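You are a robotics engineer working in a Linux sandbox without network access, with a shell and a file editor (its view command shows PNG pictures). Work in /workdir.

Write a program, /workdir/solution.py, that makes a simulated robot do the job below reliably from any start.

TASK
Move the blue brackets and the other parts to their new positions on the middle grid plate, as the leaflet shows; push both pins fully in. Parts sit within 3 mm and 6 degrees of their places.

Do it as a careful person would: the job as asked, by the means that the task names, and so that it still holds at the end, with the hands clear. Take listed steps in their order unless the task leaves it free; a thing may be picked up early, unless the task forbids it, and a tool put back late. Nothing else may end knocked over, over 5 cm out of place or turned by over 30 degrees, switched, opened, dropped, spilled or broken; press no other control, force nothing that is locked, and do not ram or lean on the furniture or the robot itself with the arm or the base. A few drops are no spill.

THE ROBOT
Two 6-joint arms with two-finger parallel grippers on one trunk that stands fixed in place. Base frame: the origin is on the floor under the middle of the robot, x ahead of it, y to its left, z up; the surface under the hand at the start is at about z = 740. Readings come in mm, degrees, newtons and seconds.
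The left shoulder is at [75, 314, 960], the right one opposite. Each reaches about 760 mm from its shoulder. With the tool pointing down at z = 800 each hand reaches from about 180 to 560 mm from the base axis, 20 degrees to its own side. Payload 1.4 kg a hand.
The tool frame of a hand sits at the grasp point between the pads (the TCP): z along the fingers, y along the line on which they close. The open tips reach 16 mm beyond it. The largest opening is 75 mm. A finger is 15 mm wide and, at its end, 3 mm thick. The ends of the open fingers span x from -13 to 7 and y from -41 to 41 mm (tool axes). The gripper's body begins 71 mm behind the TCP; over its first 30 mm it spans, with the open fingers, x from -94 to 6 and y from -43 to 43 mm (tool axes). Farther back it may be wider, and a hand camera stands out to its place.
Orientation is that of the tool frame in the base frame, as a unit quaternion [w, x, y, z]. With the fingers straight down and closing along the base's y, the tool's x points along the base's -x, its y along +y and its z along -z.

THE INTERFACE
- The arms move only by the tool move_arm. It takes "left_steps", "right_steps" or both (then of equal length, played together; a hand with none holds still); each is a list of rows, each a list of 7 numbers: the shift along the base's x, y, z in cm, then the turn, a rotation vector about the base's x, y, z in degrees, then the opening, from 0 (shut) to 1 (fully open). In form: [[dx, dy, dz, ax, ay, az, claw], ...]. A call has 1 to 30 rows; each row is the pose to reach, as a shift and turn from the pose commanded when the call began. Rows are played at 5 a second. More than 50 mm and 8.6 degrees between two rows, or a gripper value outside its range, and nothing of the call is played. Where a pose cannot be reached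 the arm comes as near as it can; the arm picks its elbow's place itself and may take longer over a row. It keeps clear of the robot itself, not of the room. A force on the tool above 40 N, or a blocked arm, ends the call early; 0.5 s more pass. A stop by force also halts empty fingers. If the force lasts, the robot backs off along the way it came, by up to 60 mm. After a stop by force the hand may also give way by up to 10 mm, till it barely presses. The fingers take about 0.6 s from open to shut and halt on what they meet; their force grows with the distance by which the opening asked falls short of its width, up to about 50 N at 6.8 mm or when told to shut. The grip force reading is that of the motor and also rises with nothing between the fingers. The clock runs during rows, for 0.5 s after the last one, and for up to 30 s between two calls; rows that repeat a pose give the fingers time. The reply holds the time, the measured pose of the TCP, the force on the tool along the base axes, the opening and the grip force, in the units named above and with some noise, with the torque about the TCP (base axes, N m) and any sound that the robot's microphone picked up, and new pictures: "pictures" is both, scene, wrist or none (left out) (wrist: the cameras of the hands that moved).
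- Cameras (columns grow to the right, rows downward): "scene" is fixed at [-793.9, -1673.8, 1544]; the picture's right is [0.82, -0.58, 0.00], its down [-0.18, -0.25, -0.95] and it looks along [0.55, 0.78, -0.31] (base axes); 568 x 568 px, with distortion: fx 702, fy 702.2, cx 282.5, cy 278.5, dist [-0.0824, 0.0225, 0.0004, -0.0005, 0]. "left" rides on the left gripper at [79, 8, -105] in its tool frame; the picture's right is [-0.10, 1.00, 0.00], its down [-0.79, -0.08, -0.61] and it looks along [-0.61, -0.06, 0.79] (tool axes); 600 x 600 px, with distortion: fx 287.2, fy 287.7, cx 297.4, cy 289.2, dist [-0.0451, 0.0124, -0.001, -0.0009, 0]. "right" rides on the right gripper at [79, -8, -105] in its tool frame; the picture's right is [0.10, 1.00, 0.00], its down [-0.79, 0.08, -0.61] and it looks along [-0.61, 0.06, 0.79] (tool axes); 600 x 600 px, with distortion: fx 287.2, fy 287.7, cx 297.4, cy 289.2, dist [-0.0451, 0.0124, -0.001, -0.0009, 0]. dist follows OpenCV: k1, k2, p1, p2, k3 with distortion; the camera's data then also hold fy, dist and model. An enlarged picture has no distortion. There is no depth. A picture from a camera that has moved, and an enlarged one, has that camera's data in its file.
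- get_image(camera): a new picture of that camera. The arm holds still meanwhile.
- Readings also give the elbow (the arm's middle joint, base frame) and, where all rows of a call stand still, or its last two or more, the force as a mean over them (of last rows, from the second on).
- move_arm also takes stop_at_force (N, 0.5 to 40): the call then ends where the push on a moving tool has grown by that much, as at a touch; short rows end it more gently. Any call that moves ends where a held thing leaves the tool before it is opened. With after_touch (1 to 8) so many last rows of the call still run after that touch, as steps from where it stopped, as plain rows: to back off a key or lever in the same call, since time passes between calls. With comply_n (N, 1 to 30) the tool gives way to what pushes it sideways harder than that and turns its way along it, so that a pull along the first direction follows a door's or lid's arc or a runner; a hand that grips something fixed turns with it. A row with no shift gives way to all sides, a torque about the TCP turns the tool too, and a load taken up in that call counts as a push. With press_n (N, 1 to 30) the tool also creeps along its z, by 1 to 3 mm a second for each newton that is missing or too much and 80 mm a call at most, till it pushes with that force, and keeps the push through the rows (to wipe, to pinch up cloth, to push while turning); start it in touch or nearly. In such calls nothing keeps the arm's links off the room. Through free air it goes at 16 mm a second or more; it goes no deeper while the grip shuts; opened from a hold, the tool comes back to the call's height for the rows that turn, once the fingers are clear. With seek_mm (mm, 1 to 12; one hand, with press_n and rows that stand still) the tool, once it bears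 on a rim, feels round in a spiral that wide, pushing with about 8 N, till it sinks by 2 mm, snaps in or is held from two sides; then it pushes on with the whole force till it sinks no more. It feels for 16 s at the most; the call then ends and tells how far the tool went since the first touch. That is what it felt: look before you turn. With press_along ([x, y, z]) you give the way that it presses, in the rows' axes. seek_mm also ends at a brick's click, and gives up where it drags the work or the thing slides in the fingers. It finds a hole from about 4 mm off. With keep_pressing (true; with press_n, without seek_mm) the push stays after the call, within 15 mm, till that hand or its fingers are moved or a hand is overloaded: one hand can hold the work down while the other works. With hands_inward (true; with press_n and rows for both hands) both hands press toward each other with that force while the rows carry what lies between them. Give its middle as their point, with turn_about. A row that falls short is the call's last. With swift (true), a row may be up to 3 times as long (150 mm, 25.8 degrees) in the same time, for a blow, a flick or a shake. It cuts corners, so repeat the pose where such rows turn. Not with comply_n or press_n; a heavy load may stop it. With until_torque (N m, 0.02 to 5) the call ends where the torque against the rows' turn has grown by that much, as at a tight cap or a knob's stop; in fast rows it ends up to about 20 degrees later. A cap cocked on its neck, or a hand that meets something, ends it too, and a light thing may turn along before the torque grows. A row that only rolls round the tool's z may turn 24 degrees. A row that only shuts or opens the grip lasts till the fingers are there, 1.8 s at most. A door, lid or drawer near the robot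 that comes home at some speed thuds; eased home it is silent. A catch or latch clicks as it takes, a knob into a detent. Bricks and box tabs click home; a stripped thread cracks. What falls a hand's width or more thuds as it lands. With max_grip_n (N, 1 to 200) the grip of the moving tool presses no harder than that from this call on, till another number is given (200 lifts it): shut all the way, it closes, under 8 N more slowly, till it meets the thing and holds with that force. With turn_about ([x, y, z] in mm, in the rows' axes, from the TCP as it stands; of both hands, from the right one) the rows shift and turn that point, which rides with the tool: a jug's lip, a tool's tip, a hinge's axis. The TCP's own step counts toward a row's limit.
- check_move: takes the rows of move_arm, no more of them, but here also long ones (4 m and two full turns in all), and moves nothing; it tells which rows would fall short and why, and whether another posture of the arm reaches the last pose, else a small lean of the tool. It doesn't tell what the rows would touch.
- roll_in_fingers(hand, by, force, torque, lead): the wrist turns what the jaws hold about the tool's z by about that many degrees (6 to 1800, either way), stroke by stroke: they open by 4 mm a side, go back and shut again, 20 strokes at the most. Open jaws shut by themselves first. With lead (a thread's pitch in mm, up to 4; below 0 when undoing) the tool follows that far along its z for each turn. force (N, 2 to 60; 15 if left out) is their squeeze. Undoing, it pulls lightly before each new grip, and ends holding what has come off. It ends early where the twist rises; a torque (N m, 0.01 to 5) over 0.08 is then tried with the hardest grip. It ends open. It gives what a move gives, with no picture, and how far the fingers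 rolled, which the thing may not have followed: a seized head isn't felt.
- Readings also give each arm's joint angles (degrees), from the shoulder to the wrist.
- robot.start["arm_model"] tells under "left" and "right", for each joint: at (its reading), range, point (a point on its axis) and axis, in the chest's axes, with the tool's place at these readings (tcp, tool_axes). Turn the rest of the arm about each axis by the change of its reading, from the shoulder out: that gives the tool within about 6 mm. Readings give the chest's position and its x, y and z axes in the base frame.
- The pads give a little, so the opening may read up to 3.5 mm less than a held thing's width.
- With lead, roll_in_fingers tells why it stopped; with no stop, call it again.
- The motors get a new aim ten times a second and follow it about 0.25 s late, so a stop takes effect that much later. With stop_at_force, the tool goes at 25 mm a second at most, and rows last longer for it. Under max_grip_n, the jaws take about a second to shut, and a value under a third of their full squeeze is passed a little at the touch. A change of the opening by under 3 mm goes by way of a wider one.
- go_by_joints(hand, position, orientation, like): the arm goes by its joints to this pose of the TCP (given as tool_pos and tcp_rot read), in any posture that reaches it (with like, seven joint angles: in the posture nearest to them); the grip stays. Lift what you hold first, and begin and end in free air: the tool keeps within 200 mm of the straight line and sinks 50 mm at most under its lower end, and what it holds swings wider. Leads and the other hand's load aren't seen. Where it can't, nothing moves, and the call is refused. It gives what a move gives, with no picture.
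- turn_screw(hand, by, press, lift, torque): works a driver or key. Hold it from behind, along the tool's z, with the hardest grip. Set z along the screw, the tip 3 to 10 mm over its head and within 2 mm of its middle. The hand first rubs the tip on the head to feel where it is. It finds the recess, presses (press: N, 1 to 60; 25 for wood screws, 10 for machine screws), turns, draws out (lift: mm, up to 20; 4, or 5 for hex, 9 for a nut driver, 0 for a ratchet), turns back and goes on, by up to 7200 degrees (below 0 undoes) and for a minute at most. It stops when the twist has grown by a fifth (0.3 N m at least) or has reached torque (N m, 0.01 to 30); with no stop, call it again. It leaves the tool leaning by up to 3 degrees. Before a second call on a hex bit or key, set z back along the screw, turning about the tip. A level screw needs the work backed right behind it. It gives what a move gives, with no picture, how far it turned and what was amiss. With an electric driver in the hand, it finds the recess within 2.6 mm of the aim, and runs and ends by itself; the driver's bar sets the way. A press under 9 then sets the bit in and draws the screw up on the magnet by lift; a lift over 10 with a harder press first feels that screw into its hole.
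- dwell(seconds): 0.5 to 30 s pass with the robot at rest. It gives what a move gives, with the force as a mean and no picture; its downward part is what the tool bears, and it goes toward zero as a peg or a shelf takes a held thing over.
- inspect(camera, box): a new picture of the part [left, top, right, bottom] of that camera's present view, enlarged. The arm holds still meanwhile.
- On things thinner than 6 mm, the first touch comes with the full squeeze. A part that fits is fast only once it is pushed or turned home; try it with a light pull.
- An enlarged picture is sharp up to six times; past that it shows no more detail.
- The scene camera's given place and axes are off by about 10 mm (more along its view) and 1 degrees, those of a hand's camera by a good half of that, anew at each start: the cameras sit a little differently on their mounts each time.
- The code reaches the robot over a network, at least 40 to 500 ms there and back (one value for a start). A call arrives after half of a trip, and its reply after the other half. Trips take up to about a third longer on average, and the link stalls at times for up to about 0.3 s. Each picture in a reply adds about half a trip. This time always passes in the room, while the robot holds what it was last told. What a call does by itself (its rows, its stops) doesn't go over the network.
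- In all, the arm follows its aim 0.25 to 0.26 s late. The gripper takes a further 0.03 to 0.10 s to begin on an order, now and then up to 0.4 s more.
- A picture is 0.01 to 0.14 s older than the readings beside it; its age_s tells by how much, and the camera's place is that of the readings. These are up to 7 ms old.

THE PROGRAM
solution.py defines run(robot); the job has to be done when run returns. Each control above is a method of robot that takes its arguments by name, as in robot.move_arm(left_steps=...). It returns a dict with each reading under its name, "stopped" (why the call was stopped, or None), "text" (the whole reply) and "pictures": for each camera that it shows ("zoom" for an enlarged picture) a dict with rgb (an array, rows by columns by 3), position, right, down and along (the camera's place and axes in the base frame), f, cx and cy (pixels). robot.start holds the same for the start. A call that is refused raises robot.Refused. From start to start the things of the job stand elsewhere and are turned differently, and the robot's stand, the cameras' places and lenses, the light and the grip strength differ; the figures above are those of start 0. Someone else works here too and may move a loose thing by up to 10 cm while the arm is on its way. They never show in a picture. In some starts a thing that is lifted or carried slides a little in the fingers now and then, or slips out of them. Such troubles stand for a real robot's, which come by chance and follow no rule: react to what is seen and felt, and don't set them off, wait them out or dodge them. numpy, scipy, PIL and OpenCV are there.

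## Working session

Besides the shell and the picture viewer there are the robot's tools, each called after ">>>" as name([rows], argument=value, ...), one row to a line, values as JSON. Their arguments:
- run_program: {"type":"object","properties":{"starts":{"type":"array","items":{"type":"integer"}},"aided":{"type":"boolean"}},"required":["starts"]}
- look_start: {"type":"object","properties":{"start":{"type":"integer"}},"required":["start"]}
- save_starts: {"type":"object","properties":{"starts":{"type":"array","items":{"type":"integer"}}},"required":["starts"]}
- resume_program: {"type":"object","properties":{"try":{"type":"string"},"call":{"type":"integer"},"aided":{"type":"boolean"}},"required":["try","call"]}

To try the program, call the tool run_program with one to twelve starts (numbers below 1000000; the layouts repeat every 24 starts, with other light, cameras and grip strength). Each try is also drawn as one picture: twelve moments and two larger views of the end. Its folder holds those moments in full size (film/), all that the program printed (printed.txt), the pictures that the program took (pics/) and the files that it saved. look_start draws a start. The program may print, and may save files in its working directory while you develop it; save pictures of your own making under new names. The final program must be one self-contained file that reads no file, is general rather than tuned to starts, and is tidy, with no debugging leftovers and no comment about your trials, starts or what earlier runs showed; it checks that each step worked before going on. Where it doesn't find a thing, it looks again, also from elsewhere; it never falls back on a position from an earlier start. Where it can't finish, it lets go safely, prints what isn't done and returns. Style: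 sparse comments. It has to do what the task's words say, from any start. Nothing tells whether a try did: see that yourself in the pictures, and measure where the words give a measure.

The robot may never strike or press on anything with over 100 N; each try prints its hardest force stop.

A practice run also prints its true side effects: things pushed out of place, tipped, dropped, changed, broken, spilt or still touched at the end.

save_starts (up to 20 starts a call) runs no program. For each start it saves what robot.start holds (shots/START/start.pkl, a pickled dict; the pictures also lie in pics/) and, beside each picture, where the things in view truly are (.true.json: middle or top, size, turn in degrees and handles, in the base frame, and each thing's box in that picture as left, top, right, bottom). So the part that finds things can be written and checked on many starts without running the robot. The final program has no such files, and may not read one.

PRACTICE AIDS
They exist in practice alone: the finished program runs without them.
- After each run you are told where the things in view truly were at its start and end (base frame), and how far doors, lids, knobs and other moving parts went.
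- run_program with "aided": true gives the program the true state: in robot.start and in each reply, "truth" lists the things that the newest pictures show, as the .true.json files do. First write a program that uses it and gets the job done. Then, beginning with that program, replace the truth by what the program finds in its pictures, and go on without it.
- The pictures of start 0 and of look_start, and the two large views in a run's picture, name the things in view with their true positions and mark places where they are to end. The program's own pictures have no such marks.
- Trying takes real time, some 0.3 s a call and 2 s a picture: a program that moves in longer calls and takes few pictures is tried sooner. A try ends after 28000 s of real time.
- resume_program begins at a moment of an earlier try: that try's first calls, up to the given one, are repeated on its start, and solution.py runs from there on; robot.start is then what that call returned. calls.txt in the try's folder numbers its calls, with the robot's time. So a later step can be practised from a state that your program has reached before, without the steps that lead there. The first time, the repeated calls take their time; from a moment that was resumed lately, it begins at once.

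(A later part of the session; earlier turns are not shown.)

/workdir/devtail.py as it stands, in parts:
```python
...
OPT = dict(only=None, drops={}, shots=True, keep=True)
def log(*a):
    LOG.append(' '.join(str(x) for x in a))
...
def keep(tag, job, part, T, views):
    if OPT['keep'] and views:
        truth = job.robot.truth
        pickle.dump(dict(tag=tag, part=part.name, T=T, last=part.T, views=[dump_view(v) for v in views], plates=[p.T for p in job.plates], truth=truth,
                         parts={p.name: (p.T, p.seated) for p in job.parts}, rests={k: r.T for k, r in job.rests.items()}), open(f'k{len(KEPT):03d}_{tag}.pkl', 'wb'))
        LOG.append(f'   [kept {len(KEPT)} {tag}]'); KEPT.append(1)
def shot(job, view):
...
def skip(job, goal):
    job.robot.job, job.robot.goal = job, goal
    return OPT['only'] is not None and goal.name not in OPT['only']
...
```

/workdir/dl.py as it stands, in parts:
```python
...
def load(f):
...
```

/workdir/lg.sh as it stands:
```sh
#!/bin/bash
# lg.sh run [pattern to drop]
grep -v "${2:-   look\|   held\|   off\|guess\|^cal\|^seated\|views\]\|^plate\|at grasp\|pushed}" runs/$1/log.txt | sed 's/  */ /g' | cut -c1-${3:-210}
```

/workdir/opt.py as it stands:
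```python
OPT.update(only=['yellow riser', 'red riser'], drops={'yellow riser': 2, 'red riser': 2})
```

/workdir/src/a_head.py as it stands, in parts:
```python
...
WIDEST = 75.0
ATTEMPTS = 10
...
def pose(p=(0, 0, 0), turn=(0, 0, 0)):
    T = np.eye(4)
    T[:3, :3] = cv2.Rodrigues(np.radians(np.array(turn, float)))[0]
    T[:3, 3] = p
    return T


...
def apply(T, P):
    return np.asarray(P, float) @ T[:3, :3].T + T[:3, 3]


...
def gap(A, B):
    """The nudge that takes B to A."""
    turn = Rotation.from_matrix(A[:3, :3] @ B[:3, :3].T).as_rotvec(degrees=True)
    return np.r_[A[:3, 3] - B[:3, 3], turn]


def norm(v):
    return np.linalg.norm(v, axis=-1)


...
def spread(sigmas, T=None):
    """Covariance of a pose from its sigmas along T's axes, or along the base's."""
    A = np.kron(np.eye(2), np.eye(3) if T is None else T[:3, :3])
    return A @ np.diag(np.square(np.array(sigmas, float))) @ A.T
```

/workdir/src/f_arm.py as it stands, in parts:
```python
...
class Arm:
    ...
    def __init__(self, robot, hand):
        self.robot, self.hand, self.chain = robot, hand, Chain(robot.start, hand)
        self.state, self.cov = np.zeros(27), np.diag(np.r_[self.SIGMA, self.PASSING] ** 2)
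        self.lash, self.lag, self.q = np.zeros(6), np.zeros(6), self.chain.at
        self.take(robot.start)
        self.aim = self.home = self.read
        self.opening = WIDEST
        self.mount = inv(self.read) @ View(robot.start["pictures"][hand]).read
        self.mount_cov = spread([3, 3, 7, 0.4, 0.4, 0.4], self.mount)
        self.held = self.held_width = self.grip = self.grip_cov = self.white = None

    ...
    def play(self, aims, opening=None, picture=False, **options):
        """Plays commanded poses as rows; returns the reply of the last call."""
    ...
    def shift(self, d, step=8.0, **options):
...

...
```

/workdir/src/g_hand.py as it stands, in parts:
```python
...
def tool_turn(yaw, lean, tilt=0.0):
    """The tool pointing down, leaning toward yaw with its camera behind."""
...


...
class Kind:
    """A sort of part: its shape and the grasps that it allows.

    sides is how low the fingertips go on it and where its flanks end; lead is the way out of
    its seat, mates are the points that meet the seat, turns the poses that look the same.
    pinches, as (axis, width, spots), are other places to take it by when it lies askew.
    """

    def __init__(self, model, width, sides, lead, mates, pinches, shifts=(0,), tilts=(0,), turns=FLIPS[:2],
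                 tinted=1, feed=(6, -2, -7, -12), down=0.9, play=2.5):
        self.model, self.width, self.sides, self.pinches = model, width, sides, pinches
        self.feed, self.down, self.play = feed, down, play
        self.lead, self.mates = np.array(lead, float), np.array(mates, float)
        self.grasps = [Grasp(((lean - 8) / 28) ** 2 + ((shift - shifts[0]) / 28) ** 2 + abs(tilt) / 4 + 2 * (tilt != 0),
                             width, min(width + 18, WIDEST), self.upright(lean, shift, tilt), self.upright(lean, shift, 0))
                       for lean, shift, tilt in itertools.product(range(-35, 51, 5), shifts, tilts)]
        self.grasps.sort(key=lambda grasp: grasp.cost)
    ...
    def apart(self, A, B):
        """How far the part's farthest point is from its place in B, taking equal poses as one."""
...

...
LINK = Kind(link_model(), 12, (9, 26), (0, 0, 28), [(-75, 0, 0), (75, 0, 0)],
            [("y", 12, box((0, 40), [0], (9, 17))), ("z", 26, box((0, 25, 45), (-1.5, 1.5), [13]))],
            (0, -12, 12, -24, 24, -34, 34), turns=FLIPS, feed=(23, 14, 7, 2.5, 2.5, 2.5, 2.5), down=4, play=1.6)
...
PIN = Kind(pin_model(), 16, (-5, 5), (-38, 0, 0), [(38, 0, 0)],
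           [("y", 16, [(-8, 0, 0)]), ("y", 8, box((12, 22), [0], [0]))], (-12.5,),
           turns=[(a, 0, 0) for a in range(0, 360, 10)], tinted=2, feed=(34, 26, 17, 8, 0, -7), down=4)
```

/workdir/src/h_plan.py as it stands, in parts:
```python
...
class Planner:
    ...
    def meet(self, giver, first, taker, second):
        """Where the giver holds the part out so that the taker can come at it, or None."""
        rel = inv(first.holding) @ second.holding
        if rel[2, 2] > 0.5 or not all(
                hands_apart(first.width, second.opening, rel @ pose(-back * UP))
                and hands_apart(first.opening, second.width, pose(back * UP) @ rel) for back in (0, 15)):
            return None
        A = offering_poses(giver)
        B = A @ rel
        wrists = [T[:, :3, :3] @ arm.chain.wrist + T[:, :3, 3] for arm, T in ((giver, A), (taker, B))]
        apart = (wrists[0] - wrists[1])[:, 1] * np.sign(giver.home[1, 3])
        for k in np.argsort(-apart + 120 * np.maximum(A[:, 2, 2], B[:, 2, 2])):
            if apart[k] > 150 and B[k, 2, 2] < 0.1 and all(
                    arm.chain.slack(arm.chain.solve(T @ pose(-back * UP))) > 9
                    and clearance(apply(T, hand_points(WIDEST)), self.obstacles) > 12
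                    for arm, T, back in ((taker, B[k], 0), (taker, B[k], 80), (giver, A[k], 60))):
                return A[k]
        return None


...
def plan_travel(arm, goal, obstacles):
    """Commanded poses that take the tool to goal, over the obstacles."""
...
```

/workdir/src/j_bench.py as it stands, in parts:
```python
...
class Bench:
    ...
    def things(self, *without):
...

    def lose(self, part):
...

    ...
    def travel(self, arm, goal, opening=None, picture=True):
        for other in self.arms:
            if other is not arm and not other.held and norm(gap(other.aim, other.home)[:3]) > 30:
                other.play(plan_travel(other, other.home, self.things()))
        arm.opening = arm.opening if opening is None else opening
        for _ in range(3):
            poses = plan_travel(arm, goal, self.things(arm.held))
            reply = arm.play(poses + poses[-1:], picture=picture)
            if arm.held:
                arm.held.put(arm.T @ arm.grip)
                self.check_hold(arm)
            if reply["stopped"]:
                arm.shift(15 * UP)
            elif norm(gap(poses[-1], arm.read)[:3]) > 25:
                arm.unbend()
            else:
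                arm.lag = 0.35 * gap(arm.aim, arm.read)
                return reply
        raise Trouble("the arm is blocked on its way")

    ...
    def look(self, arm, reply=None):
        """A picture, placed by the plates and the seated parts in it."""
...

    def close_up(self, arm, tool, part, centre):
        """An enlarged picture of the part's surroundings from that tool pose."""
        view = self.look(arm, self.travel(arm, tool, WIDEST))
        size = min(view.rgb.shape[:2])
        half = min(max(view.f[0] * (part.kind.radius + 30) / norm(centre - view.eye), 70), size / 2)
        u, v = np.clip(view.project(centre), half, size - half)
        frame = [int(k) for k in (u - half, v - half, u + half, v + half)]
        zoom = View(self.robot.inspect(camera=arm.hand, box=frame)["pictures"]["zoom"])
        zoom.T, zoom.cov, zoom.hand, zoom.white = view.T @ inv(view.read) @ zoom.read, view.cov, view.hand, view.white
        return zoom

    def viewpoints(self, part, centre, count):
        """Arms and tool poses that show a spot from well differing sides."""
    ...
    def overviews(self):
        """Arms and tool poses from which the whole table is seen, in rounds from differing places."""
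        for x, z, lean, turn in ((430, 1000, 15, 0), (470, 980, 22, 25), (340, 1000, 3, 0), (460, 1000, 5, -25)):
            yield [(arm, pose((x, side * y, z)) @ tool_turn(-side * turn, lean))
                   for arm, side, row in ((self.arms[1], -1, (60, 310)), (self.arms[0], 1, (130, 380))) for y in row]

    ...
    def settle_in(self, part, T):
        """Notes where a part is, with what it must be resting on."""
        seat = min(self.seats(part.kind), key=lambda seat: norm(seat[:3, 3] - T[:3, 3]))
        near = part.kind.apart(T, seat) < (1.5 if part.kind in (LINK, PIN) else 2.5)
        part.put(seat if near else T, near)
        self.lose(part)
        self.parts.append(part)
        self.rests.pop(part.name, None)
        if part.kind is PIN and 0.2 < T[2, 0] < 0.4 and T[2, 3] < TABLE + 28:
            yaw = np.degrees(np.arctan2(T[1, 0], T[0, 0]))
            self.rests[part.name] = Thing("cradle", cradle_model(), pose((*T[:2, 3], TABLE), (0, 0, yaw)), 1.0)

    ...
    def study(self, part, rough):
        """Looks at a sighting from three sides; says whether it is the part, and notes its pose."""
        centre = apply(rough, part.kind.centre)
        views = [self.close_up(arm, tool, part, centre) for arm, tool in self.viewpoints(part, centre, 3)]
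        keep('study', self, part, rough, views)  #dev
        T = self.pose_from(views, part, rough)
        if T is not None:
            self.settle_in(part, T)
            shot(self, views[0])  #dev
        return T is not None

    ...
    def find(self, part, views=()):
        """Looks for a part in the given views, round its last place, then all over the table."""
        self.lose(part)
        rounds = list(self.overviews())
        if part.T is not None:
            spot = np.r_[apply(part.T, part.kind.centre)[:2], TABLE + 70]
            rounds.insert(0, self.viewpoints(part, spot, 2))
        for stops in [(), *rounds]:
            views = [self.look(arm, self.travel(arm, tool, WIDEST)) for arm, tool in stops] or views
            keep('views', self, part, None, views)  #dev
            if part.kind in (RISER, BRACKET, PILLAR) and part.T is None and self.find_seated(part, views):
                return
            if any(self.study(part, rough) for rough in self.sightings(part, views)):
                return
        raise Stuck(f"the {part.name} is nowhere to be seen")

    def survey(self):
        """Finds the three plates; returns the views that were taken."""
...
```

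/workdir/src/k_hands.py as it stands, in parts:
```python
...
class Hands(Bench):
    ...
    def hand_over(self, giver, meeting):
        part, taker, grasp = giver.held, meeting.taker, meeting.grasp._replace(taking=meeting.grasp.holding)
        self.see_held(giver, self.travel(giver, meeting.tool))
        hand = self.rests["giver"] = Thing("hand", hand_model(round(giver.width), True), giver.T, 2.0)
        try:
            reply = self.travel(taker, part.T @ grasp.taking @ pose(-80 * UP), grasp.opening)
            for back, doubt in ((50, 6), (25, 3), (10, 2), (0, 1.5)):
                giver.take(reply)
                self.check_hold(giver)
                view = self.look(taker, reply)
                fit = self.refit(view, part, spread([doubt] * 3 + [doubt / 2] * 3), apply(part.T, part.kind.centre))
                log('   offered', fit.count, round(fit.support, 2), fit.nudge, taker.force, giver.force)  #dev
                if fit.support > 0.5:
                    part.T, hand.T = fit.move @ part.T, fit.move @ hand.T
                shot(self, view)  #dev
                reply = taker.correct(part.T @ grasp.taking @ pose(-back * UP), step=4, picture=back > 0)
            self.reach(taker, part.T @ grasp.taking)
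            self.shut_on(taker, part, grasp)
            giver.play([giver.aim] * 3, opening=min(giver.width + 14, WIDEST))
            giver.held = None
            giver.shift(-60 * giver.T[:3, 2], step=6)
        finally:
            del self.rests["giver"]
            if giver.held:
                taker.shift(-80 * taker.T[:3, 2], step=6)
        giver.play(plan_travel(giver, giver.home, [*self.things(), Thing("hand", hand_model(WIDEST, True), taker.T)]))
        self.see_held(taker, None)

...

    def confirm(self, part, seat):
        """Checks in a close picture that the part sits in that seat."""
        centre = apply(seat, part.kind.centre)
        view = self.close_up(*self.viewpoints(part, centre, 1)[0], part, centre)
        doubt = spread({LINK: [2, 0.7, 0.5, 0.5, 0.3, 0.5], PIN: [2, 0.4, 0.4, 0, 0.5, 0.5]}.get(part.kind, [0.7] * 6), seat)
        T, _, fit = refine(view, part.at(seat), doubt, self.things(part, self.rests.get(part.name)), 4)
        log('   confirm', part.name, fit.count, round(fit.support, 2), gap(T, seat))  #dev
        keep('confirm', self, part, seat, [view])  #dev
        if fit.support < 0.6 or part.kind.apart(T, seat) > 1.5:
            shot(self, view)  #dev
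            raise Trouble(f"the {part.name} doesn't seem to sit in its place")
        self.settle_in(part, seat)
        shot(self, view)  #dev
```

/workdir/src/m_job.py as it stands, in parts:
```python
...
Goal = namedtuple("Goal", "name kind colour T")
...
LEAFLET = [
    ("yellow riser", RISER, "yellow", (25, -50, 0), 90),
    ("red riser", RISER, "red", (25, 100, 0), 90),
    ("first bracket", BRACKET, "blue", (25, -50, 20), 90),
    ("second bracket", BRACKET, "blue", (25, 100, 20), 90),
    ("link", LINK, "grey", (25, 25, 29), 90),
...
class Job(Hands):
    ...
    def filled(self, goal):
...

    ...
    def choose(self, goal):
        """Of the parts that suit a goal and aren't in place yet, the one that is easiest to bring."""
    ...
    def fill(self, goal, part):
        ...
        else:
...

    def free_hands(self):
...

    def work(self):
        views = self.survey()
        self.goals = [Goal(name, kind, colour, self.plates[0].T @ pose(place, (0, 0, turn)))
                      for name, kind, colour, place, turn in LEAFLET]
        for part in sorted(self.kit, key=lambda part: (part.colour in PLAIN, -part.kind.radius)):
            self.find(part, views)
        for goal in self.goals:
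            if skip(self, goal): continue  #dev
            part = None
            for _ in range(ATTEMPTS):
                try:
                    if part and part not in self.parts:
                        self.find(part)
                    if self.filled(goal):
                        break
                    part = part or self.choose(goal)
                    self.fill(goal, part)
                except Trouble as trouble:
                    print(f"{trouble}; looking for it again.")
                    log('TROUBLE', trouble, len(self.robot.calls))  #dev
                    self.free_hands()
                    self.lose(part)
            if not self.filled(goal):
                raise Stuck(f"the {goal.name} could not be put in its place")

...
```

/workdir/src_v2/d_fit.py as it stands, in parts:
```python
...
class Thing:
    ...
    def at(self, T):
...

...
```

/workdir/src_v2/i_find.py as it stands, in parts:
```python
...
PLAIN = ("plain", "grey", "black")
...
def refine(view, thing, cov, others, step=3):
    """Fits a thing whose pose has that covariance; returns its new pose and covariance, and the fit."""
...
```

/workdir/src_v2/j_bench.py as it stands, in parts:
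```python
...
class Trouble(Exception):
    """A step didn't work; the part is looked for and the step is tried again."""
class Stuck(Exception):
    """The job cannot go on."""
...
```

```bash
cd /workdir; python3 - <<'E'
import re
def sub(f,a,b,n=1):
    s=open(f).read(); assert s.count(a)>=1,(f,a); open(f,'w').write(s.replace(a,b) if n==0 else s.replace(a,b,n))
f='src/m_job.py'
s=open(f).read()
i=s.index('    def work(self):')
s=s[:i]+'''    def complete(self, goal):
        part = None
        for _ in range(ATTEMPTS):
            try:
                for lost in [other for other in self.kit if other not in self.parts]:
                    self.find(lost)
                if not self.filled(goal):
                    part = part or self.choose(goal)
                    self.fill(goal, part)
                if self.filled(goal):
                    return
            except (Trouble, self.robot.Refused) as trouble:
                print(f"Looking again, since {trouble}.")
                log('TROUBLE', trouble, len(self.robot.calls))  #dev
                self.free_hands()
                self.lose(part)
        raise Stuck(f"the {goal.name} could not be put in its place")

    def work(self):
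        views = self.survey()
        self.goals = [Goal(name, kind, colour, self.plates[0].T @ pose(place, (0, 0, turn)))
                      for name, kind, colour, place, turn in LEAFLET]
        for part in sorted(self.kit, key=lambda part: (part.colour in PLAIN, -part.kind.radius)):
            self.find(part, views)
        for goal in self.goals:
            if skip(self, goal): continue  #dev
            self.complete(goal)

    def withdraw(self):
        self.free_hands()
        for arm in self.arms:
            arm.play(plan_travel(arm, arm.home, self.things()), opening=WIDEST)


def run(robot):
    job = Job(robot)
    for stage in (job.work, job.withdraw):
        try:
            stage()
        except Exception as reason:
            print(f"Stopped: {reason}.")
            log(traceback.format_exc())  #dev
    undone = [goal.name for goal in job.goals if not job.filled(goal)] if job.goals else ["the whole job"]
    print(f"Not done: {', '.join(undone)}." if undone else "All parts are in place and both pins are home.")
'''
open(f,'w').write(s)
f='src/j_bench.py'
sub(f,'''key=lambda seat: norm(seat[:3, 3] - T[:3, 3]))''','''key=lambda seat: norm(apply(seat - T, part.kind.centre)))''')
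sub(f,'''    def close_up(self, arm, tool, part, centre):
        """An enlarged picture of the part's surroundings from that tool pose."""
        view = self.look(arm, self.travel(arm, tool, WIDEST))
''','''    def tour(self, stops):
        """Yields the arm and its picture for each of the stops that it can get to."""
        for arm, tool in stops:
            try:
                yield arm, self.look(arm, self.travel(arm, tool, WIDEST))
            except Trouble as trouble:
                print(f"Leaving out one view, since {trouble}.")

    def close_up(self, arm, view, part, centre):
        """An enlarged picture of the part's surroundings in the view that the arm has now."""
''')
sub(f,'''        views = [self.close_up(arm, tool, part, centre) for arm, tool in self.viewpoints(part, centre, 3)]
''','''        views = [self.close_up(arm, view, part, centre) for arm, view in self.tour(self.viewpoints(part, centre, 3))]
''')
sub(f,'''            views = [self.look(arm, self.travel(arm, tool, WIDEST)) for arm, tool in stops] or views
''','''            views = [view for _, view in self.tour(stops)] or views
''')
f='src/k_hands.py'
s=open(f).read()
i=s.index('    def confirm(self')
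s=s[:i]+'''    def confirm(self, part, seat):
        """Checks in a close picture that the part sits in that seat."""
        centre = apply(seat, part.kind.centre)
        doubt = spread({LINK: [2, 0.7, 0.5, 0.5, 0.3, 0.5], PIN: [2, 0.4, 0.4, 0, 0.5, 0.5]}.get(part.kind, [0.7] * 6), seat)
        for arm, view in self.tour(self.viewpoints(part, centre, 2)):
            view = self.close_up(arm, view, part, centre)
            T, _, fit = refine(view, part.at(seat), doubt, self.things(part, self.rests.get(part.name)), 4)
            log('   confirm', part.name, fit.count, round(fit.support, 2), gap(T, seat))  #dev
            keep('confirm', self, part, seat, [view])  #dev
            shot(self, view)  #dev
            if fit.support > 0.6 and part.kind.apart(T, seat) < 1.5:
                return self.settle_in(part, seat)
        raise Trouble(f"the {part.name} doesn't seem to sit in its place")


'''
open(f,'w').write(s)
sub('src/g_hand.py','''    pinches, as (axis, width, spots), are other places to take it by when it lies askew.
''','''    pinches, as (axis, width, spots), are other places to take it by when it lies askew.
    It is fed to its seat through the heights in feed, till it is less than down above it and
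    less than play beside it. The first tinted solids of its model have its colour.
''')
E
python3 build.py opt.py
```

```text
1769 lines
```

>>> run_program(starts=[15,17], aided=true)

```text
start 15: the program ran to its end; ended at 571 s after 184 calls; force stops 0; side effects: none; picture: runs/017_start15/film.png
truly, at the start (base frame, mm): fork bracket middle [485.0, 270.0, 774.0], turned -90.0 degrees; fork bracket middle [510.0, -165.0, 774.0], turned 0.0 degrees; fork bracket middle [610.0, 345.0, 774.0], turned 0.0 degrees; riser middle [635.0, -240.0, 765.0], turned -90.0 degrees; riser middle [610.0, 245.0, 765.0], turned 0.0 degrees; rest pillar middle [485.0, -265.0, 768.0], turned -90.0 degrees; rest pillar middle [535.0, -265.0, 768.0], turned -90.0 degrees; test strip middle [676.0, 441.0, 755.0], turned -10.0 degrees; drilled link middle [495.0, -353.0, 753.0], turned -16.0 degrees; clevis pin middle [510.0, 484.0, 764.0], turned -100.0 degrees; clevis pin middle [502.0, 437.0, 764.0], turned -100.0 degrees; pin cradle middle [508.0, 460.0, 751.0], turned -100.0 degrees
truly, at the end (base frame, mm): fork bracket middle [485.0, 270.0, 774.0], turned -90.0 degrees; fork bracket middle [510.0, -165.0, 774.0], turned 0.0 degrees; fork bracket middle [610.0, 345.0, 774.0], turned 0.0 degrees; riser middle [545.0, 140.0, 765.0], turned 90.0 degrees; riser middle [545.0, -10.0, 765.0], turned -90.0 degrees; rest pillar middle [485.0, -265.0, 768.0], turned -90.0 degrees; rest pillar middle [535.0, -265.0, 768.0], turned -90.0 degrees; test strip middle [676.0, 441.0, 755.0], turned -10.0 degrees; drilled link middle [495.0, -353.0, 753.0], turned -16.0 degrees; clevis pin middle [510.0, 484.0, 764.0], turned -100.0 degrees; clevis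 pin middle [502.0, 437.0, 764.0], turned -100.0 degrees; pin cradle middle [508.0, 460.0, 751.0], turned -100.0 degrees
Looking again, since the yellow riser slipped out of the fingers.
Looking again, since the yellow riser slipped out of the fingers.
Looking again, since the red riser slipped out of the fingers.
Looking again, since the red riser slipped out of the fingers.
Looking again, since there is no free way for the right hand.
Not done: first bracket, second bracket, link, first pin, second pin, third bracket, first pillar, second pillar, strip.

start 17: the program ran to its end; ended at 218 s after 79 calls; force stops 0; side effects: none; picture: runs/017_start17/film.png
truly, at the start (base frame, mm): fork bracket middle [485.0, 270.0, 774.0], turned -90.0 degrees; fork bracket middle [510.0, -165.0, 774.0], turned 0.0 degrees; fork bracket middle [610.0, 345.0, 774.0], turned 0.0 degrees; riser middle [635.0, -240.0, 765.0], turned -90.0 degrees; riser middle [610.0, 245.0, 765.0], turned 0.0 degrees; rest pillar middle [485.0, -265.0, 768.0], turned -90.0 degrees; rest pillar middle [535.0, -265.0, 768.0], turned -90.0 degrees; test strip middle [592.0, 480.0, 755.0], turned -26.0 degrees; drilled link middle [483.0, -365.0, 753.0], turned 7.0 degrees; clevis pin middle [380.0, 397.0, 764.0], turned -106.0 degrees; clevis pin middle [367.0, 351.0, 764.0], turned -106.0 degrees; pin cradle middle [375.0, 374.0, 751.0], turned -106.0 degrees; strip rest middle [592.0, 480.0, 746.0], turned -26.0 degrees
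truly, at the end (base frame, mm): fork bracket middle [485.0, 270.0, 774.0], turned -90.0 degrees; fork bracket middle [510.0, -165.0, 774.0], turned 0.0 degrees; fork bracket middle [610.0, 345.0, 774.0], turned 0.0 degrees; riser middle [635.0, -240.0, 765.0], turned -90.0 degrees; riser middle [468.0, -1.0, 774.0], turned -1.0 degrees; rest pillar middle [485.0, -265.0, 768.0], turned -90.0 degrees; rest pillar middle [535.0, -265.0, 768.0], turned -90.0 degrees; test strip middle [592.0, 480.0, 755.0], turned -26.0 degrees; drilled link middle [483.0, -365.0, 753.0], turned 7.0 degrees; clevis pin middle [380.0, 397.0, 764.0], turned -106.0 degrees; clevis pin middle [367.0, 351.0, 764.0], turned -106.0 degrees; pin cradle middle [375.0, 374.0, 751.0], turned -106.0 degrees; strip rest middle [592.0, 480.0, 746.0], turned -26.0 degrees
Looking again, since the yellow riser slipped out of the fingers.
Looking again, since the yellow riser slipped out of the fingers.
Looking again, since it found no way there; nothing moved.
Looking again, since it found no way there; nothing moved.
Looking again, since it found no way there; nothing moved.
Looking again, since it found no way there; nothing moved.
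Looking again, since it found no way there; nothing moved.
Looking again, since it found no way there; nothing moved.
Looking again, since it found no way there; nothing moved.
Looking again, since it found no way there; nothing moved.
Stopped: the yellow riser could not be put in its place.
Not done: yellow riser, red riser, first bracket, second bracket, link, first pin, second pin, third bracket, first pillar, second pillar, strip.
```

```bash
cd /workdir; ./lg.sh 017_start17 | tail -50; echo ------; ./lg.sh 017_start15 | tail -90
```

```text
 shut [ 0.4 -0.8 -0. -0.1 -0.2 -0.1] [-2.9 0.2 1.6] 27.6 for 28
 !! call 40 TEST DROP at [594.5, 175.1, 837.3] w 0.0
TROUBLE the yellow riser slipped out of the fingers 40
sightings yellow riser []
sightings yellow riser [(0.02, array([584.3, 196.4, 777.5])), (0.02, array([582.8, 196.2, 777.9])), (8.75, array([ 746.7, -537.7, 762.7])), (37.18, array([434.8, 172.4, 776.1]))]
 [kept 16 study]
yellow riser -> yellow riser left c2.4 w20 at[11. -6. 10.] from [574.4 212.5 769.8] z[ 0.5 -0. -0.9] tilt-15 to MEET right w28 at [-12. 0. 12.9] call 49
 there 152 0.95 [ 0.1 -0.1 -0.3 -0.3 0.1 -0.1] [shot 8]
 shut [ 1.4 -0.8 -0.6 -0.1 0.1 -0.3] [-4.5 1.8 0.8] 19.4 for 20
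 now c2.4 w20 at[11. -6. 10.] from [571.6 211.5 786.7] z[ 0.4 -0. -0.9] tilt-15 to MEET right w28 at [-12. 0. 13.3]
 !! call 56 TEST DROP at [464.2, 43.2, 849.9] w 0.2
TROUBLE the yellow riser slipped out of the fingers 56
sightings yellow riser []
 !! call 58 None | left hand out of reach, approached as far as the arm can: row 9 (row 9: the arm would meet the other arm; short by 5.0 mm and 2.0 degrees)
sightings yellow riser [(0.02, array([468.3, 17.5, 773.3])), (0.02, array([468.3, 2.8, 764.1])), (1.05, array([418.3, 160.3, 782.5])), (1.08, array([ 592.2, -471.2, 770.1]))]
 !! call 60 None | left hand out of reach, approached as far as the arm can: row 14 (row 14: the arm would meet the other arm; short by 5.0 mm and 4.0 degrees)
TROUBLE it found no way there; nothing moved 60
sightings yellow riser []
 !! call 61 None | left hand out of reach, approached as far as the arm can: row 2 (row 2: the arm would meet the other arm; short by 9.0 mm and 6.0 degrees)
 !! call 63 None | left hand out of reach, approached as far as the arm can: row 3 (row 3: the arm would meet the other arm; short by 13.0 mm and 5.0 degrees)
TROUBLE it found no way there; nothing moved 63
sightings yellow riser []
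 !! call 64 None | left hand out of reach, approached as far as the arm can: row 1 (row 1: the arm would meet the other arm; short by 4.0 mm and 2.0 degrees)
TROUBLE it found no way there; nothing moved 64
sightings yellow riser []
 !! call 65 None | left hand out of reach, approached as far as the arm can: row 1 (row 1: the arm would meet the other arm; short by 4.0 mm and 2.0 degrees)
TROUBLE it found no way there; nothing moved 65
sightings yellow riser []
 !! call 66 None | left hand out of reach, approached as far as the arm can: row 1 (row 1: the arm would meet the other arm; short by 4.0 mm and 2.0 degrees)
TROUBLE it found no way there; nothing moved 66
sightings yellow riser []
 !! call 67 None | left hand out of reach, approached as far as the arm can: row 1 (row 1: the arm would meet the other arm; short by 4.0 mm and 2.0 degrees)
TROUBLE it found no way there; nothing moved 67
sightings yellow riser []
 !! call 68 None | left hand out of reach, approached as far as the arm can: row 1 (row 1: the arm would meet the other arm; short by 4.0 mm and 2.0 degrees)
TROUBLE it found no way there; nothing moved 68
sightings yellow riser []
 !! call 69 None | left hand out of reach, approached as far as the arm can: row 1 (row 1: the arm would meet the other arm; short by 4.0 mm and 2.0 degrees)
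TROUBLE it found no way there; nothing moved 69
Traceback (most recent call last):
 File "solution.py", line 1689, in run
 stage()
 ~~~~~^^
 File "solution.py", line 1677, in work
 self.complete(goal)
 ~~~~~~~~~~~~~^^^^^^
 File "solution.py", line 1667, in complete
 raise Stuck(f"the {goal.name} could not be put in its place")
<run_path>.Stuck: the yellow riser could not be put in its place

------
sightings link [(0.04, array([ 475.5, -347.9, 761.9])), (0.05, array([ 480.6, -343.4, 749. ])), (0.75, array([629.2, 63.1, 836. ])), (0.79, array([ 471.9, -264.1, 830. ]))]
 [kept 8 study]
sightings strip [(0.15, array([713.5, 448.5, 741.3])), (0.33, array([712. , 438.8, 741.4])), (0.46, array([707.8, 449.2, 746. ])), (0.51, array([569.9, 263.1, 816.6]))]
 [kept 10 study]
sightings first pin [(0.05, array([513.9, 440.1, 770.3])), (0.08, array([525.7, 487. , 767.5])), (0.3, array([515.5, 439.3, 767.2])), (0.51, array([613.6, 264.6, 771.7]))]
 [kept 12 study]
sightings second pin [(0.08, array([525.7, 487. , 767.5])), (0.51, array([613.6, 264.6, 771.7])), (0.54, array([ 352.4, -554.6, 762.2])), (0.59, array([ 474.5, -265.1, 769. ]))]
 [kept 14 study]
yellow riser -> yellow riser left c1.5 w28 at[-12. 0. 13.8] from [625.1 241.7 760. ] z[ 0.6 -0. -0.8] tilt0 to [548.9 -10.3 760. ] call 33
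 there 183 0.99 [-0. -0. 0.1 0.1 -0.1 -0. ] [shot 5]
 shut [ 0.3 -0.3 0.3 -0.2 -0.1 0.1] [-1.5 -0.3 1.8] 27.6 for 28
 !! call 38 TEST DROP at [593.9, 239.1, 803.0] w 0.0
TROUBLE the yellow riser slipped out of the fingers 38
sightings yellow riser []
sightings yellow riser [(0.05, array([624.4, 242. , 781.9])), (0.06, array([623.6, 243.5, 783.4])), (2.7, array([513.8, 404.7, 754.1])), (37.44, array([445.6, 169.5, 773.5]))]
 [kept 16 study]
yellow riser -> yellow riser left c1.5 w28 at[-12. 0. 13.8] from [625.1 241.7 760. ] z[ 0.6 -0. -0.8] tilt0 to [548.9 -10.3 760. ] call 47
 there 183 0.99 [-0.2 0. 0.1 -0. 0.1 0.1] [shot 7]
 shut [ 0.1 -0.1 0.5 -0. 0.2 -0.2] [-2.7 0.7 -1.2] 27.2 for 28
 !! call 53 TEST DROP at [588.5, 121.2, 818.4] w 0.0
TROUBLE the yellow riser slipped out of the fingers 53
sightings yellow riser []
sightings yellow riser [(0.04, array([639. , 140.5, 792.1])), (0.07, array([631. , 126.2, 769.2])), (89.91, array([776.5, 22.6, 769.6])), (508.94, array([ 689.8, -115.6, 756.5]))]
 [kept 18 study]
yellow riser -> yellow riser left c2.4 w28 at[-12. 0. 13.8] from [642.7 129.4 760.3] z[ 0.3 -0.5 -0.8] tilt-28 to [548.9 -10.3 760. ] call 62
 there 146 0.93 [ 0. -0.5 -0.4 0.2 -0.2 0. ] [shot 10]
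 shut [ 0.8 -0.8 -1.1 -0. -0.1 0.1] [-0.4 -0.4 0.3] 27.6 for 28
 again 3.183801307615171 1.708730713349496
 confirm yellow riser 299 1.0 [ 0.2 0.3 0.3 -0.1 -0.4 0.4]
 [kept 19 confirm] [shot 23]
red riser -> red riser right c5.7 w28 at[ 0. 0.8 15.8] from [ 628.6 -244.6 760. ] z[ 0.2 0.3 -0.9] tilt-14 to [449. -5.9 760. ] call 86
 there 171 0.89 [ 0.3 0.1 -0. 0.4 -0.5 -0.1] [shot 24]
 shut [-1.6 -0.2 1.2 0.3 0.5 -0.1] [2.3 1.2 5.1] 28.9 for 28
 !! call 96 TEST DROP at [579.6, -131.9, 847.9] w 0.1
TROUBLE the red riser slipped out of the fingers 96
sightings red riser []
sightings red riser [(0.06, array([ 598.8, -158.4, 773. ])), (0.07, array([ 615.1, -156.3, 780.7]))]
 [kept 21 study]
red riser -> red riser right c4.4 w20 at[11. -6. 10.] from [ 597.3 -160.2 774.7] z[ 0.3 0. -1. ] tilt16 to MEET left w28 at [-12. 0. 11.] call 110
 there 154 0.94 [ 0.1 -0.1 0.2 0. 0.3 0.1] [shot 27]
 shut [-0.6 -0.1 -1.8 0.1 0.4 -0.2] [-4.4 0.2 0.7] 19.8 for 20
 now c4.4 w20 at[11. -6. 10.] from [ 597.3 -163.5 788.8] z[ 0.5 0. -0.9] tilt30 to MEET left w28 at [-12. 0. 11.]
 !! call 120 TEST DROP at [607.5, -165.3, 875.8] w 0.0
TROUBLE the red riser slipped out of the fingers 120
sightings red riser []
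sightings red riser [(0.03, array([ 682.2, -147. , 770.1])), (0.1, array([ 679.6, -152.2, 770.7]))]
 [kept 23 study]
red riser -> red riser right c2.4 w20 at[11. 6. 10.] from [ 673.2 -147.2 749.5] z[ 0.7 -0. -0.7] tilt-47 to MEET left w28 at [-12. 0. 12.] call 133
 there 142 0.99 [ 0.1 -0.1 -0.4 -0.4 0.7 -0.4] [shot 30]
 shut [ 0.9 0.3 0.2 0.1 -0.4 0. ] [-1.2 0.6 1.5] 19.9 for 20
 now c2.4 w20 at[11. 6. 10.] from [ 669.2 -148.6 760.9] z[ 0.7 -0. -0.7] tilt-45 to MEET left w28 at [-12. 0. 12.]
 shut [ 0.5 -0.8 -0.7 -0. -0.1 0. ] [ 0.8 -0.7 1.4] 27.6 for 28
TROUBLE there is no free way for the right hand 152
sightings red riser []
sightings red riser [(0.02, array([283.2, 107.7, 773.5])), (0.03, array([281.9, 107.6, 774.3]))]
 [kept 25 study]
red riser -> red riser left c0.2 w28 at[ 0. 0. 11.6] from [282.1 106.9 750.8] z[-0.1 0.1 -1. ] tilt0 to [555.6 139.5 760. ] call 168
 there 180 0.95 [-0.6 -0.4 0.1 -0.2 0.1 -0. ] [shot 38]
 shut [-0.2 -0.1 0.2 -0.1 0. -0. ] [-0.7 0.1 1.1] 27.8 for 28
 confirm red riser 298 1.0 [ 0.1 0.3 0.3 0. -0.4 -0.1]
 [kept 26 confirm] [shot 44]
```

```bash
cd /workdir; python3 - <<'E'
import pickle,numpy as np
np.set_printoptions(precision=0,suppress=True,linewidth=200)
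C=pickle.load(open('runs/017_start17/calls.pkl','rb'))
for i in range(48,66):
    n,kw,r,p=C[i]
    k=[x for x in kw if x.endswith('steps')]
    print(i+1,n,k,len(kw[k[0]]) if k else '', *(np.array(r.get(x,[0])) for x in ('left_tool_pos','left_joint angles','left_elbow','right_tool_pos','right_joint angles')))
E
grep -n "   look" runs/017_start17/log.txt | tail -22 | head -14; cat runs/017_start17/calls.txt | sed -n 54,64p
```

```text
49 inspect []  [0] [0] [0] [0] [0]
50 move_arm ['left_steps'] 11 [570. 202. 815.] [ 8. 45.  0. 83. 25. 90. 40.] [ 266.  273. 1146.] [ 317. -106.  958.] [32. 19.  0. 88. 73. 89. 32.]
51 move_arm ['left_steps'] 4 [571. 199. 795.] [ 8. 48.  0. 83. 22. 90. 40.] [ 272.  271. 1141.] [ 317. -106.  958.] [32. 19.  0. 88. 73. 89. 32.]
52 move_arm ['left_steps'] 4 [572. 193. 786.] [ 9. 49.  0. 82. 21. 90. 41.] [ 278.  267. 1133.] [ 317. -106.  958.] [32. 19.  0. 88. 73. 89. 32.]
53 move_arm ['left_steps'] 2 [574. 193. 787.] [ 9. 49.  0. 82. 21. 90. 41.] [ 276.  269. 1131.] [ 317. -106.  958.] [32. 19.  0. 88. 73. 89. 32.]
54 move_arm ['left_steps'] 5 [574. 193. 786.] [ 9. 49.  0. 82. 21. 90. 41.] [ 279.  265. 1131.] [ 317. -106.  958.] [32. 19.  0. 88. 73. 89. 32.]
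55 move_arm ['left_steps'] 7 [572. 193. 805.] [ 9. 47.  0. 81. 25. 90. 41.] [ 274.  265. 1139.] [ 317. -106.  958.] [32. 19.  0. 88. 73. 89. 32.]
56 move_arm ['left_steps'] 17 [464.  43. 850.] [20. 39.  0. 91. 23. 58. 21.] [ 234.  234. 1168.] [ 317. -106.  958.] [32. 19.  0. 88. 73. 89. 32.]
57 move_arm ['left_steps'] 7 [466.  61. 875.] [18. 36.  0. 90. 28. 57. 18.] [ 226.  246. 1175.] [ 317. -106.  958.] [32. 19.  0. 88. 73. 89. 32.]
58 move_arm ['left_steps'] 11 [419.  21. 926.] [ 39.  29.   0.  81.  48. 102.  38.] [ 172.  208. 1190.] [ 317. -106.  958.] [32. 19.  0. 88. 73. 89. 32.]
59 move_arm ['left_steps'] 20 [451.  96. 937.] [ 23.  29.   0.  77.  58.  67. -51.] [ 199.  238. 1189.] [ 317. -106.  958.] [32. 19.  0. 88. 73. 89. 32.]
60 move_arm ['left_steps'] 20 [414.  21. 904.] [39. 32.  0. 81. 47. 98. 23.] [ 184.  201. 1188.] [ 316. -106.  959.] [32. 19.  0. 88. 73. 89. 32.]
61 move_arm ['left_steps'] 6 [414.  21. 904.] [39. 32.  0. 81. 47. 98. 23.] [ 184.  201. 1188.] [ 316. -106.  959.] [32. 19.  0. 88. 73. 89. 32.]
62 go_by_joints []  [414.  21. 973.] [39. 31.  0. 66. 63. 98. 23.] [ 183.  199. 1185.] [ 316. -106.  959.] [32. 19.  0. 88. 73. 89. 32.]
63 move_arm ['left_steps'] 6 [416.  22. 958.] [ 39.  30.   0.  72.  58. 100.  28.] [ 178.  205. 1187.] [ 315. -107.  958.] [32. 19.  0. 88. 74. 89. 32.]
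64 move_arm ['left_steps'] 5 [416.  22. 958.] [ 39.  30.   0.  72.  58. 100.  28.] [ 178.  205. 1187.] [ 315. -107.  958.] [32. 19.  0. 88. 74. 89. 32.]
65 move_arm ['left_steps'] 5 [416.  22. 958.] [ 39.  30.   0.  72.  58. 100.  28.] [ 178.  205. 1187.] [ 315. -107.  958.] [32. 19.  0. 88. 74. 89. 32.]
66 move_arm ['left_steps'] 5 [416.  22. 958.] [ 39.  30.   0.  72.  58. 100.  28.] [ 178.  205. 1187.] [ 315. -107.  958.] [32. 19.  0. 88. 74. 89. 32.]
32:   look right 116 0.95 1 [ 1.7  1.9  0.7  0.4 -0.8 -0. ]
33:   look right 299 0.93 1 [-0.7 -0.9 -0.1  0.2 -0.  -0.1]
45:   look left 159 0.97 1 [ 0.5 -1.5  1.1 -0.4 -0.   0.1]
46:   look left 143 0.97 1 [-0.1 -2.6  0.3 -0.8 -0.4 -0.1]
47:   look left 271 0.9 1 [-0.3  0.9 -0.9  0.  -0.2  0.1]
59:   look left 306 0.98 1 [-0.2 -0.4 -0.6 -0.2 -0.1  0.1]
60:   look left 172 0.94 1 [ 1.4 -0.9 -0.  -0.3 -0.5 -0. ]
61:   look left 373 0.95 1 [ 0.3  0.1 -0.8  0.2 -0.2 -0. ]
73:   look left 358 0.97 1 [ 0.1  0.3 -0.2  0.1 -0.   0. ]
74:   look left 202 0.97 1 [ 1.2 -0.1 -0.  -0.  -0.3 -0.1]
75:   look left 409 0.96 1 [ 0.4 -0.  -0.4  0.1 -0.2 -0. ]
86:   look left 365 0.96 1 [-0.3  0.   1.   0.3  0.1 -0. ]
90:   look left 327 0.96 1 [-0.2  0.9 -0.6  0.1  0.1  0. ]
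95:   look left 295 0.93 1 [-0.3  0.8 -0.1  0.4  0.   0. ]
54 182.6 s move_arm
55 184.6 s move_arm
56 189.3 s move_arm
57 191.4 s move_arm
58 194.0 s move_arm
59 199.0 s move_arm
60 203.0 s move_arm
61 204.4 s move_arm
62 205.5 s go_by_joints
63 206.8 s move_arm
64 208.0 s move_arm
```

View /workdir/runs/017_start17/film.png

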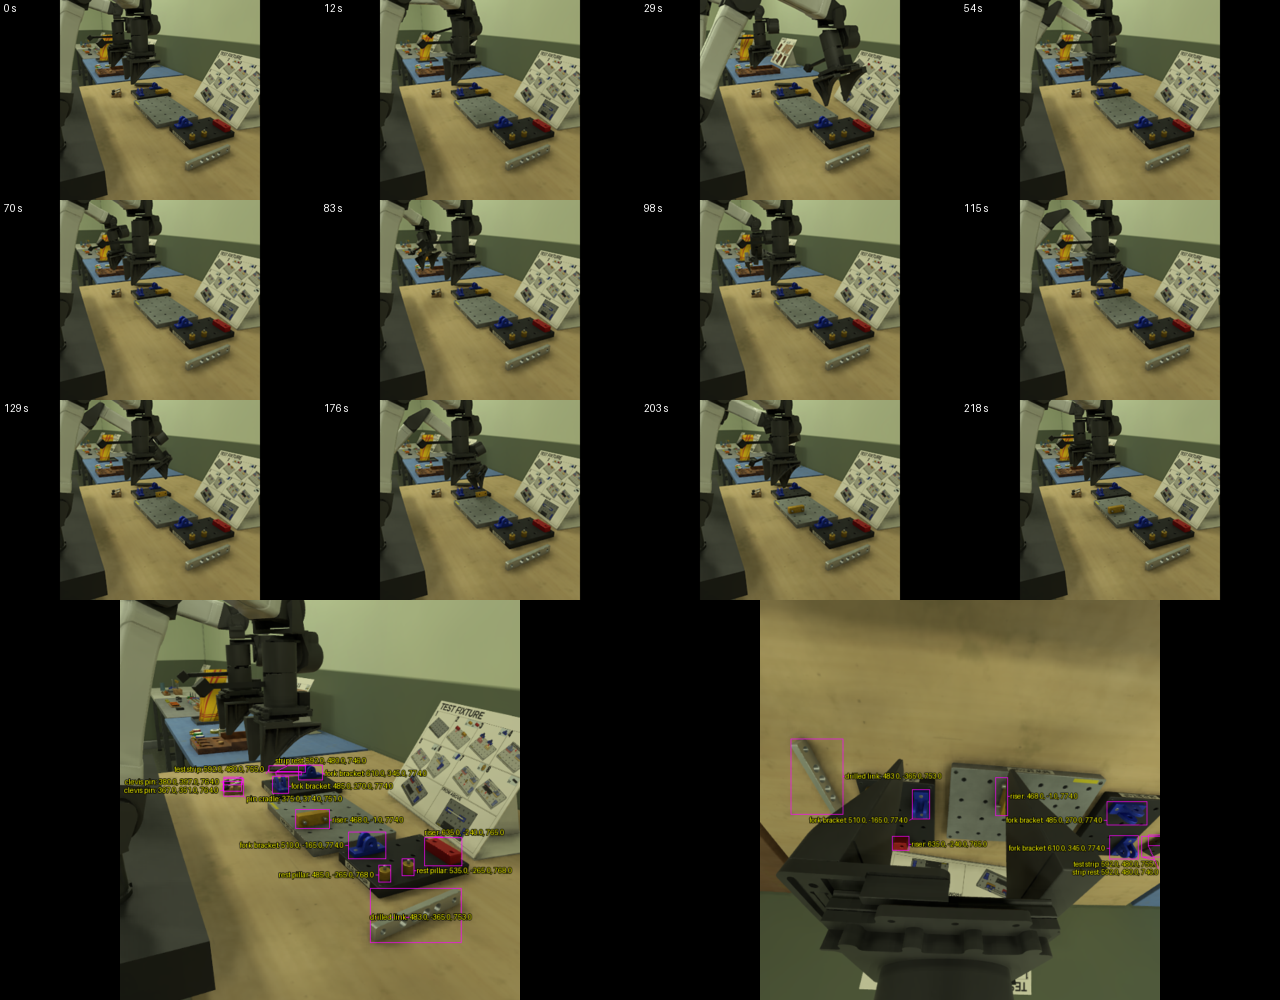

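```bash
cd /workdir; python3 - <<'E'
import pickle,numpy as np,glob
np.set_printoptions(precision=0,suppress=True,linewidth=200)
for s in range(24):
    try: S=pickle.load(open(f'shots/{s}/start.pkl','rb'))
    except Exception as e: print(s,e); continue
    print(s,np.array(S['left_tool_pos']),np.array(S['right_tool_pos']),np.array(S['chest position']),end=' | ' if s%2==0 else '\n')
C=pickle.load(open('runs/017_start15/calls.pkl','rb'))
for i in range(139,156):
    n,kw,r,p=C[i]
    k=[x for x in kw if x.endswith('steps')]
    print(i+1,n,k,len(kw[k[0]]) if k else '', *(np.array(r.get(x,[0])) for x in ('left_tool_pos','left_joint angles','right_tool_pos','right_joint angles')))
E
grep -n "offered" runs/017_start15/log.txt; ls runs/017_start15 | head -80 | tr '\n' ' '
```

```text
0 [230. 498. 960.] [ 286. -424. 1007.] [ -0.   0. 960.] | 1 [235. 493. 960.] [ 283. -430.  959.] [  0.  -0. 960.]
2 [283. 570. 961.] [ 286. -422.  958.] [ -0.  -0. 960.] | 3 [283. 570. 960.] [ 285. -422.  960.] [  0.   0. 960.]
4 [227. 499. 986.] [ 289. -423.  960.] [  0.   0. 960.] | 5 [227. 496. 991.] [ 288. -423.  959.] [  0.   0. 960.]
6 [231. 492. 993.] [ 284. -425.  958.] [ -0.   0. 960.] | 7 [ 227.  494. 1006.] [ 285. -421.  959.] [ -0.  -0. 960.]
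8 [332. 213. 988.] [ 284. -428. 1018.] [ -0.   0. 960.] | 9 [231. 497. 960.] [ 285. -427.  960.] [ -0.  -0. 960.]
10 [ 310.  245. 1018.] [ 287. -424. 1015.] [  0.   0. 960.] | 11 [ 230.  494. 1002.] [ 284. -424.  998.] [ -0.  -0. 960.]
12 [230. 498. 960.] [ 286. -424.  996.] [  0.  -0. 960.] | 13 [ 234.  491. 1001.] [ 282. -428. 1002.] [  0.   0. 960.]
14 [228. 499. 981.] [ 287. -420.  961.] [  0.  -0. 960.] | 15 [ 229.  501. 1014.] [319. -99. 961.] [  0.  -0. 960.]
16 [228. 499. 960.] [ 286. -420.  959.] [  0.   0. 960.] | 17 [325. 226. 960.] [ 318. -104.  961.] [ -0.  -0. 960.]
18 [283. 570. 960.] [ 285. -422.  983.] [  0.   0. 960.] | 19 [226. 500. 960.] [ 287. -419.  958.] [ -0.  -0. 960.]
20 [ 229.  494. 1021.] [ 286. -424. 1011.] [ -0.  -0. 960.] | 21 [280. 572. 961.] [ 319. -101.  961.] [ -0.  -0. 960.]
22 [227. 500. 994.] [ 288. -420. 1009.] [ -0.  -0. 960.] | 23 [332. 216. 960.] [ 285. -425.  980.] [ -0.  -0. 960.]
140 move_arm ['right_steps'] 5 [ 198.  492. 1013.] [-44.  -2.   0.  99.  82.  94. -41.] [ 672. -129.  767.] [ 24.  68.   0.  66.   1. 107. -72.]
141 move_arm ['right_steps'] 7 [ 198.  492. 1013.] [-44.  -2.   0.  99.  82.  94. -41.] [ 668. -130.  781.] [ 24.  65.   0.  67.   4. 106. -72.]
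142 move_arm ['left_steps'] 1 [ 198.  492. 1013.] [-44.  -2.   0.  99.  82.  94. -41.] [ 668. -130.  781.] [ 24.  65.   0.  67.   4. 106. -72.]
143 move_arm ['right_steps'] 22 [ 198.  492. 1013.] [-44.  -2.   0.  99.  82.  94. -41.] [396.  -3. 871.] [ 33.  30.   0. 147. -66.  53. -99.]
144 move_arm ['left_steps'] 28 [416.  24. 945.] [32. 38.  0. 62. 67. 78. 19.] [395.  -3. 871.] [ 33.  30.   0. 147. -66.  53. -99.]
145 move_arm ['left_steps'] 9 [417.  12. 918.] [33. 38.  0. 69. 58. 78. 20.] [395.  -3. 871.] [ 33.  30.   0. 147. -66.  53. -99.]
146 move_arm ['left_steps'] 7 [419.   3. 897.] [34. 40.  0. 71. 54. 78. 21.] [395.  -3. 871.] [ 33.  30.   0. 147. -66.  53. -99.]
147 move_arm ['left_steps'] 5 [418.  -4. 882.] [34. 41.  0. 72. 51. 78. 21.] [395.  -3. 871.] [ 33.  30.   0. 147. -66.  53. -99.]
148 move_arm ['left_steps'] 4 [419.  -8. 873.] [34. 42.  0. 72. 50. 78. 22.] [395.  -3. 871.] [ 33.  30.   0. 147. -66.  53. -99.]
149 move_arm ['left_steps'] 2 [420.  -8. 873.] [34. 43.  0. 72. 50. 78. 22.] [395.  -3. 871.] [ 33.  30.   0. 147. -66.  53. -99.]
150 move_arm ['left_steps'] 5 [421.  -7. 872.] [34. 43.  0. 72. 50. 78. 22.] [395.  -3. 871.] [ 33.  30.   0. 147. -66.  53. -99.]
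151 move_arm ['right_steps'] 3 [420.  -7. 872.] [34. 43.  0. 72. 50. 79. 22.] [397.  -2. 877.] [ 33.  30.   0. 148. -68.  53. -99.]
152 move_arm ['right_steps'] 12 [421.  -7. 872.] [34. 43.  0. 72. 50. 78. 22.] [377. -55. 896.] [  25.   20.    0.  158.  -67.   46. -103.]
153 move_arm ['right_steps'] 30 [421.  -7. 872.] [34. 43.  0. 71. 50. 78. 22.] [351. -87. 905.] [31. 19.  0. 99. 49. 82.  9.]
154 move_arm ['right_steps'] 11 [421.  -7. 872.] [34. 43.  0. 71. 50. 78. 22.] [ 321. -104.  959.] [32. 19.  0. 87. 73. 89. 32.]
155 move_arm ['left_steps'] 10 [283.  83. 793.] [ 45.  22.   0. 123.  24.  94.   9.] [ 321. -104.  960.] [32. 19.  0. 87. 73. 89. 32.]
156 move_arm ['left_steps'] 9 [284.  81. 771.] [ 46.  26.   0. 124.  19.  95.   9.] [ 321. -104.  960.] [32. 19.  0. 87. 73. 89. 32.]
243:   offered 123 0.98 [ 0.7 -0.6  0.3 -1.  -1.1 -0. ] [-2.9  2.9 -1.1] [ 0.8  0.1 -2.1] [shot 33]
245:   offered 144 0.99 [-0.  -0.2 -0.1 -0.1  0.2 -0. ] [ 2.8 -0.6  0.3] [ 0.   0.5 -1.8] [shot 34]
247:   offered 163 0.98 [ 0.   0.3  0.1  0.2 -0.1 -0. ] [-1.6  0.2 -0.1] [ 1.4  0.4 -1.5] [shot 35]
249:   offered 177 0.99 [-0.2  0.2  0.3  0.1  0.1 -0.1] [-1.8  1.6 -0.2] [-0.1  1.1 -1.6] [shot 36]
calls.pkl calls.txt film film.png k000_views.pkl k001_views.pkl k002_views.pkl k003_views.pkl k004_views.pkl k005_views.pkl k006_views.pkl k007_views.pkl k008_study.pkl k009_views.pkl k010_study.pkl k011_views.pkl k012_study.pkl k013_views.pkl k014_study.pkl k015_views.pkl k016_study.pkl k017_views.pkl k018_study.pkl k019_confirm.pkl k020_views.pkl k021_study.pkl k022_views.pkl k023_study.pkl k024_views.pkl k025_study.pkl k026_confirm.pkl log.txt pics printed.txt s001.jpg s002.jpg s003.jpg s004.jpg s005.jpg s006.jpg s007.jpg s008.jpg s009.jpg s010.jpg s011.jpg s012.jpg s013.jpg s014.jpg s015.jpg s016.jpg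 s017.jpg s018.jpg s019.jpg s020.jpg s021.jpg s022.jpg s023.jpg s024.jpg s025.jpg s026.jpg s027.jpg s028.jpg s029.jpg s030.jpg s031.jpg s032.jpg s033.jpg s034.jpg s035.jpg s036.jpg s037.jpg s038.jpg s039.jpg s040.jpg s041.jpg s042.jpg s043.jpg s044.jpg solution.py 
```

```bash
cd /workdir; cat > ed.py <<'E'
def sub(f,a,b,n=1):
    f='/workdir/src/'+f
    s=open(f).read(); assert s.count(a)>=1,(f,a); assert n==0 or s.count(a)==1,(f,a,'many'); open(f,'w').write(s.replace(a,b))
def between(f,a,b,new):
    f='/workdir/src/'+f
    s=open(f).read(); i=s.index(a); j=s.index(b,i) if b else len(s); open(f,'w').write(s[:i]+new+s[j:])
E
python3 - <<'E'
from ed import *
sub('f_arm.py','''        self.aim = self.home = self.read
        self.opening = WIDEST
''','''        self.side = 1 if hand == "left" else -1
        self.home = pose((270, 440 * self.side, 980)) @ tool_turn(0, 0)
        self.aim, self.opening = self.read, WIDEST
''')
sub('h_plan.py','np.sign(giver.home[1, 3])','giver.side')
sub('j_bench.py','norm(gap(other.aim, other.home)[:3]) > 30','norm(gap(other.T, other.home)[:3]) > 60')
sub('j_bench.py','''            yield [(arm, pose((x, side * y, z)) @ tool_turn(-side * turn, lean))
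                   for arm, side, row in ((self.arms[1], -1, (60, 310)), (self.arms[0], 1, (130, 380))) for y in row]''',
'''            yield [(arm, pose((x, arm.side * y, z)) @ tool_turn(-arm.side * turn, lean))
                   for arm, row in ((self.arms[1], (60, 310)), (self.arms[0], (130, 380))) for y in row]''')
sub('k_hands.py','''            giver.shift(-60 * giver.T[:3, 2], step=6)
''','''            giver.shift(-60 * giver.T[:3, 2], step=6)
            giver.shift((0, 70 * giver.side, 0))
''')
E
cat > opt.py <<'E'
OPT.update(drops={k[0]: 1 for k in LEAFLET})
E
python3 build.py opt.py
```

```text
1771 lines
```

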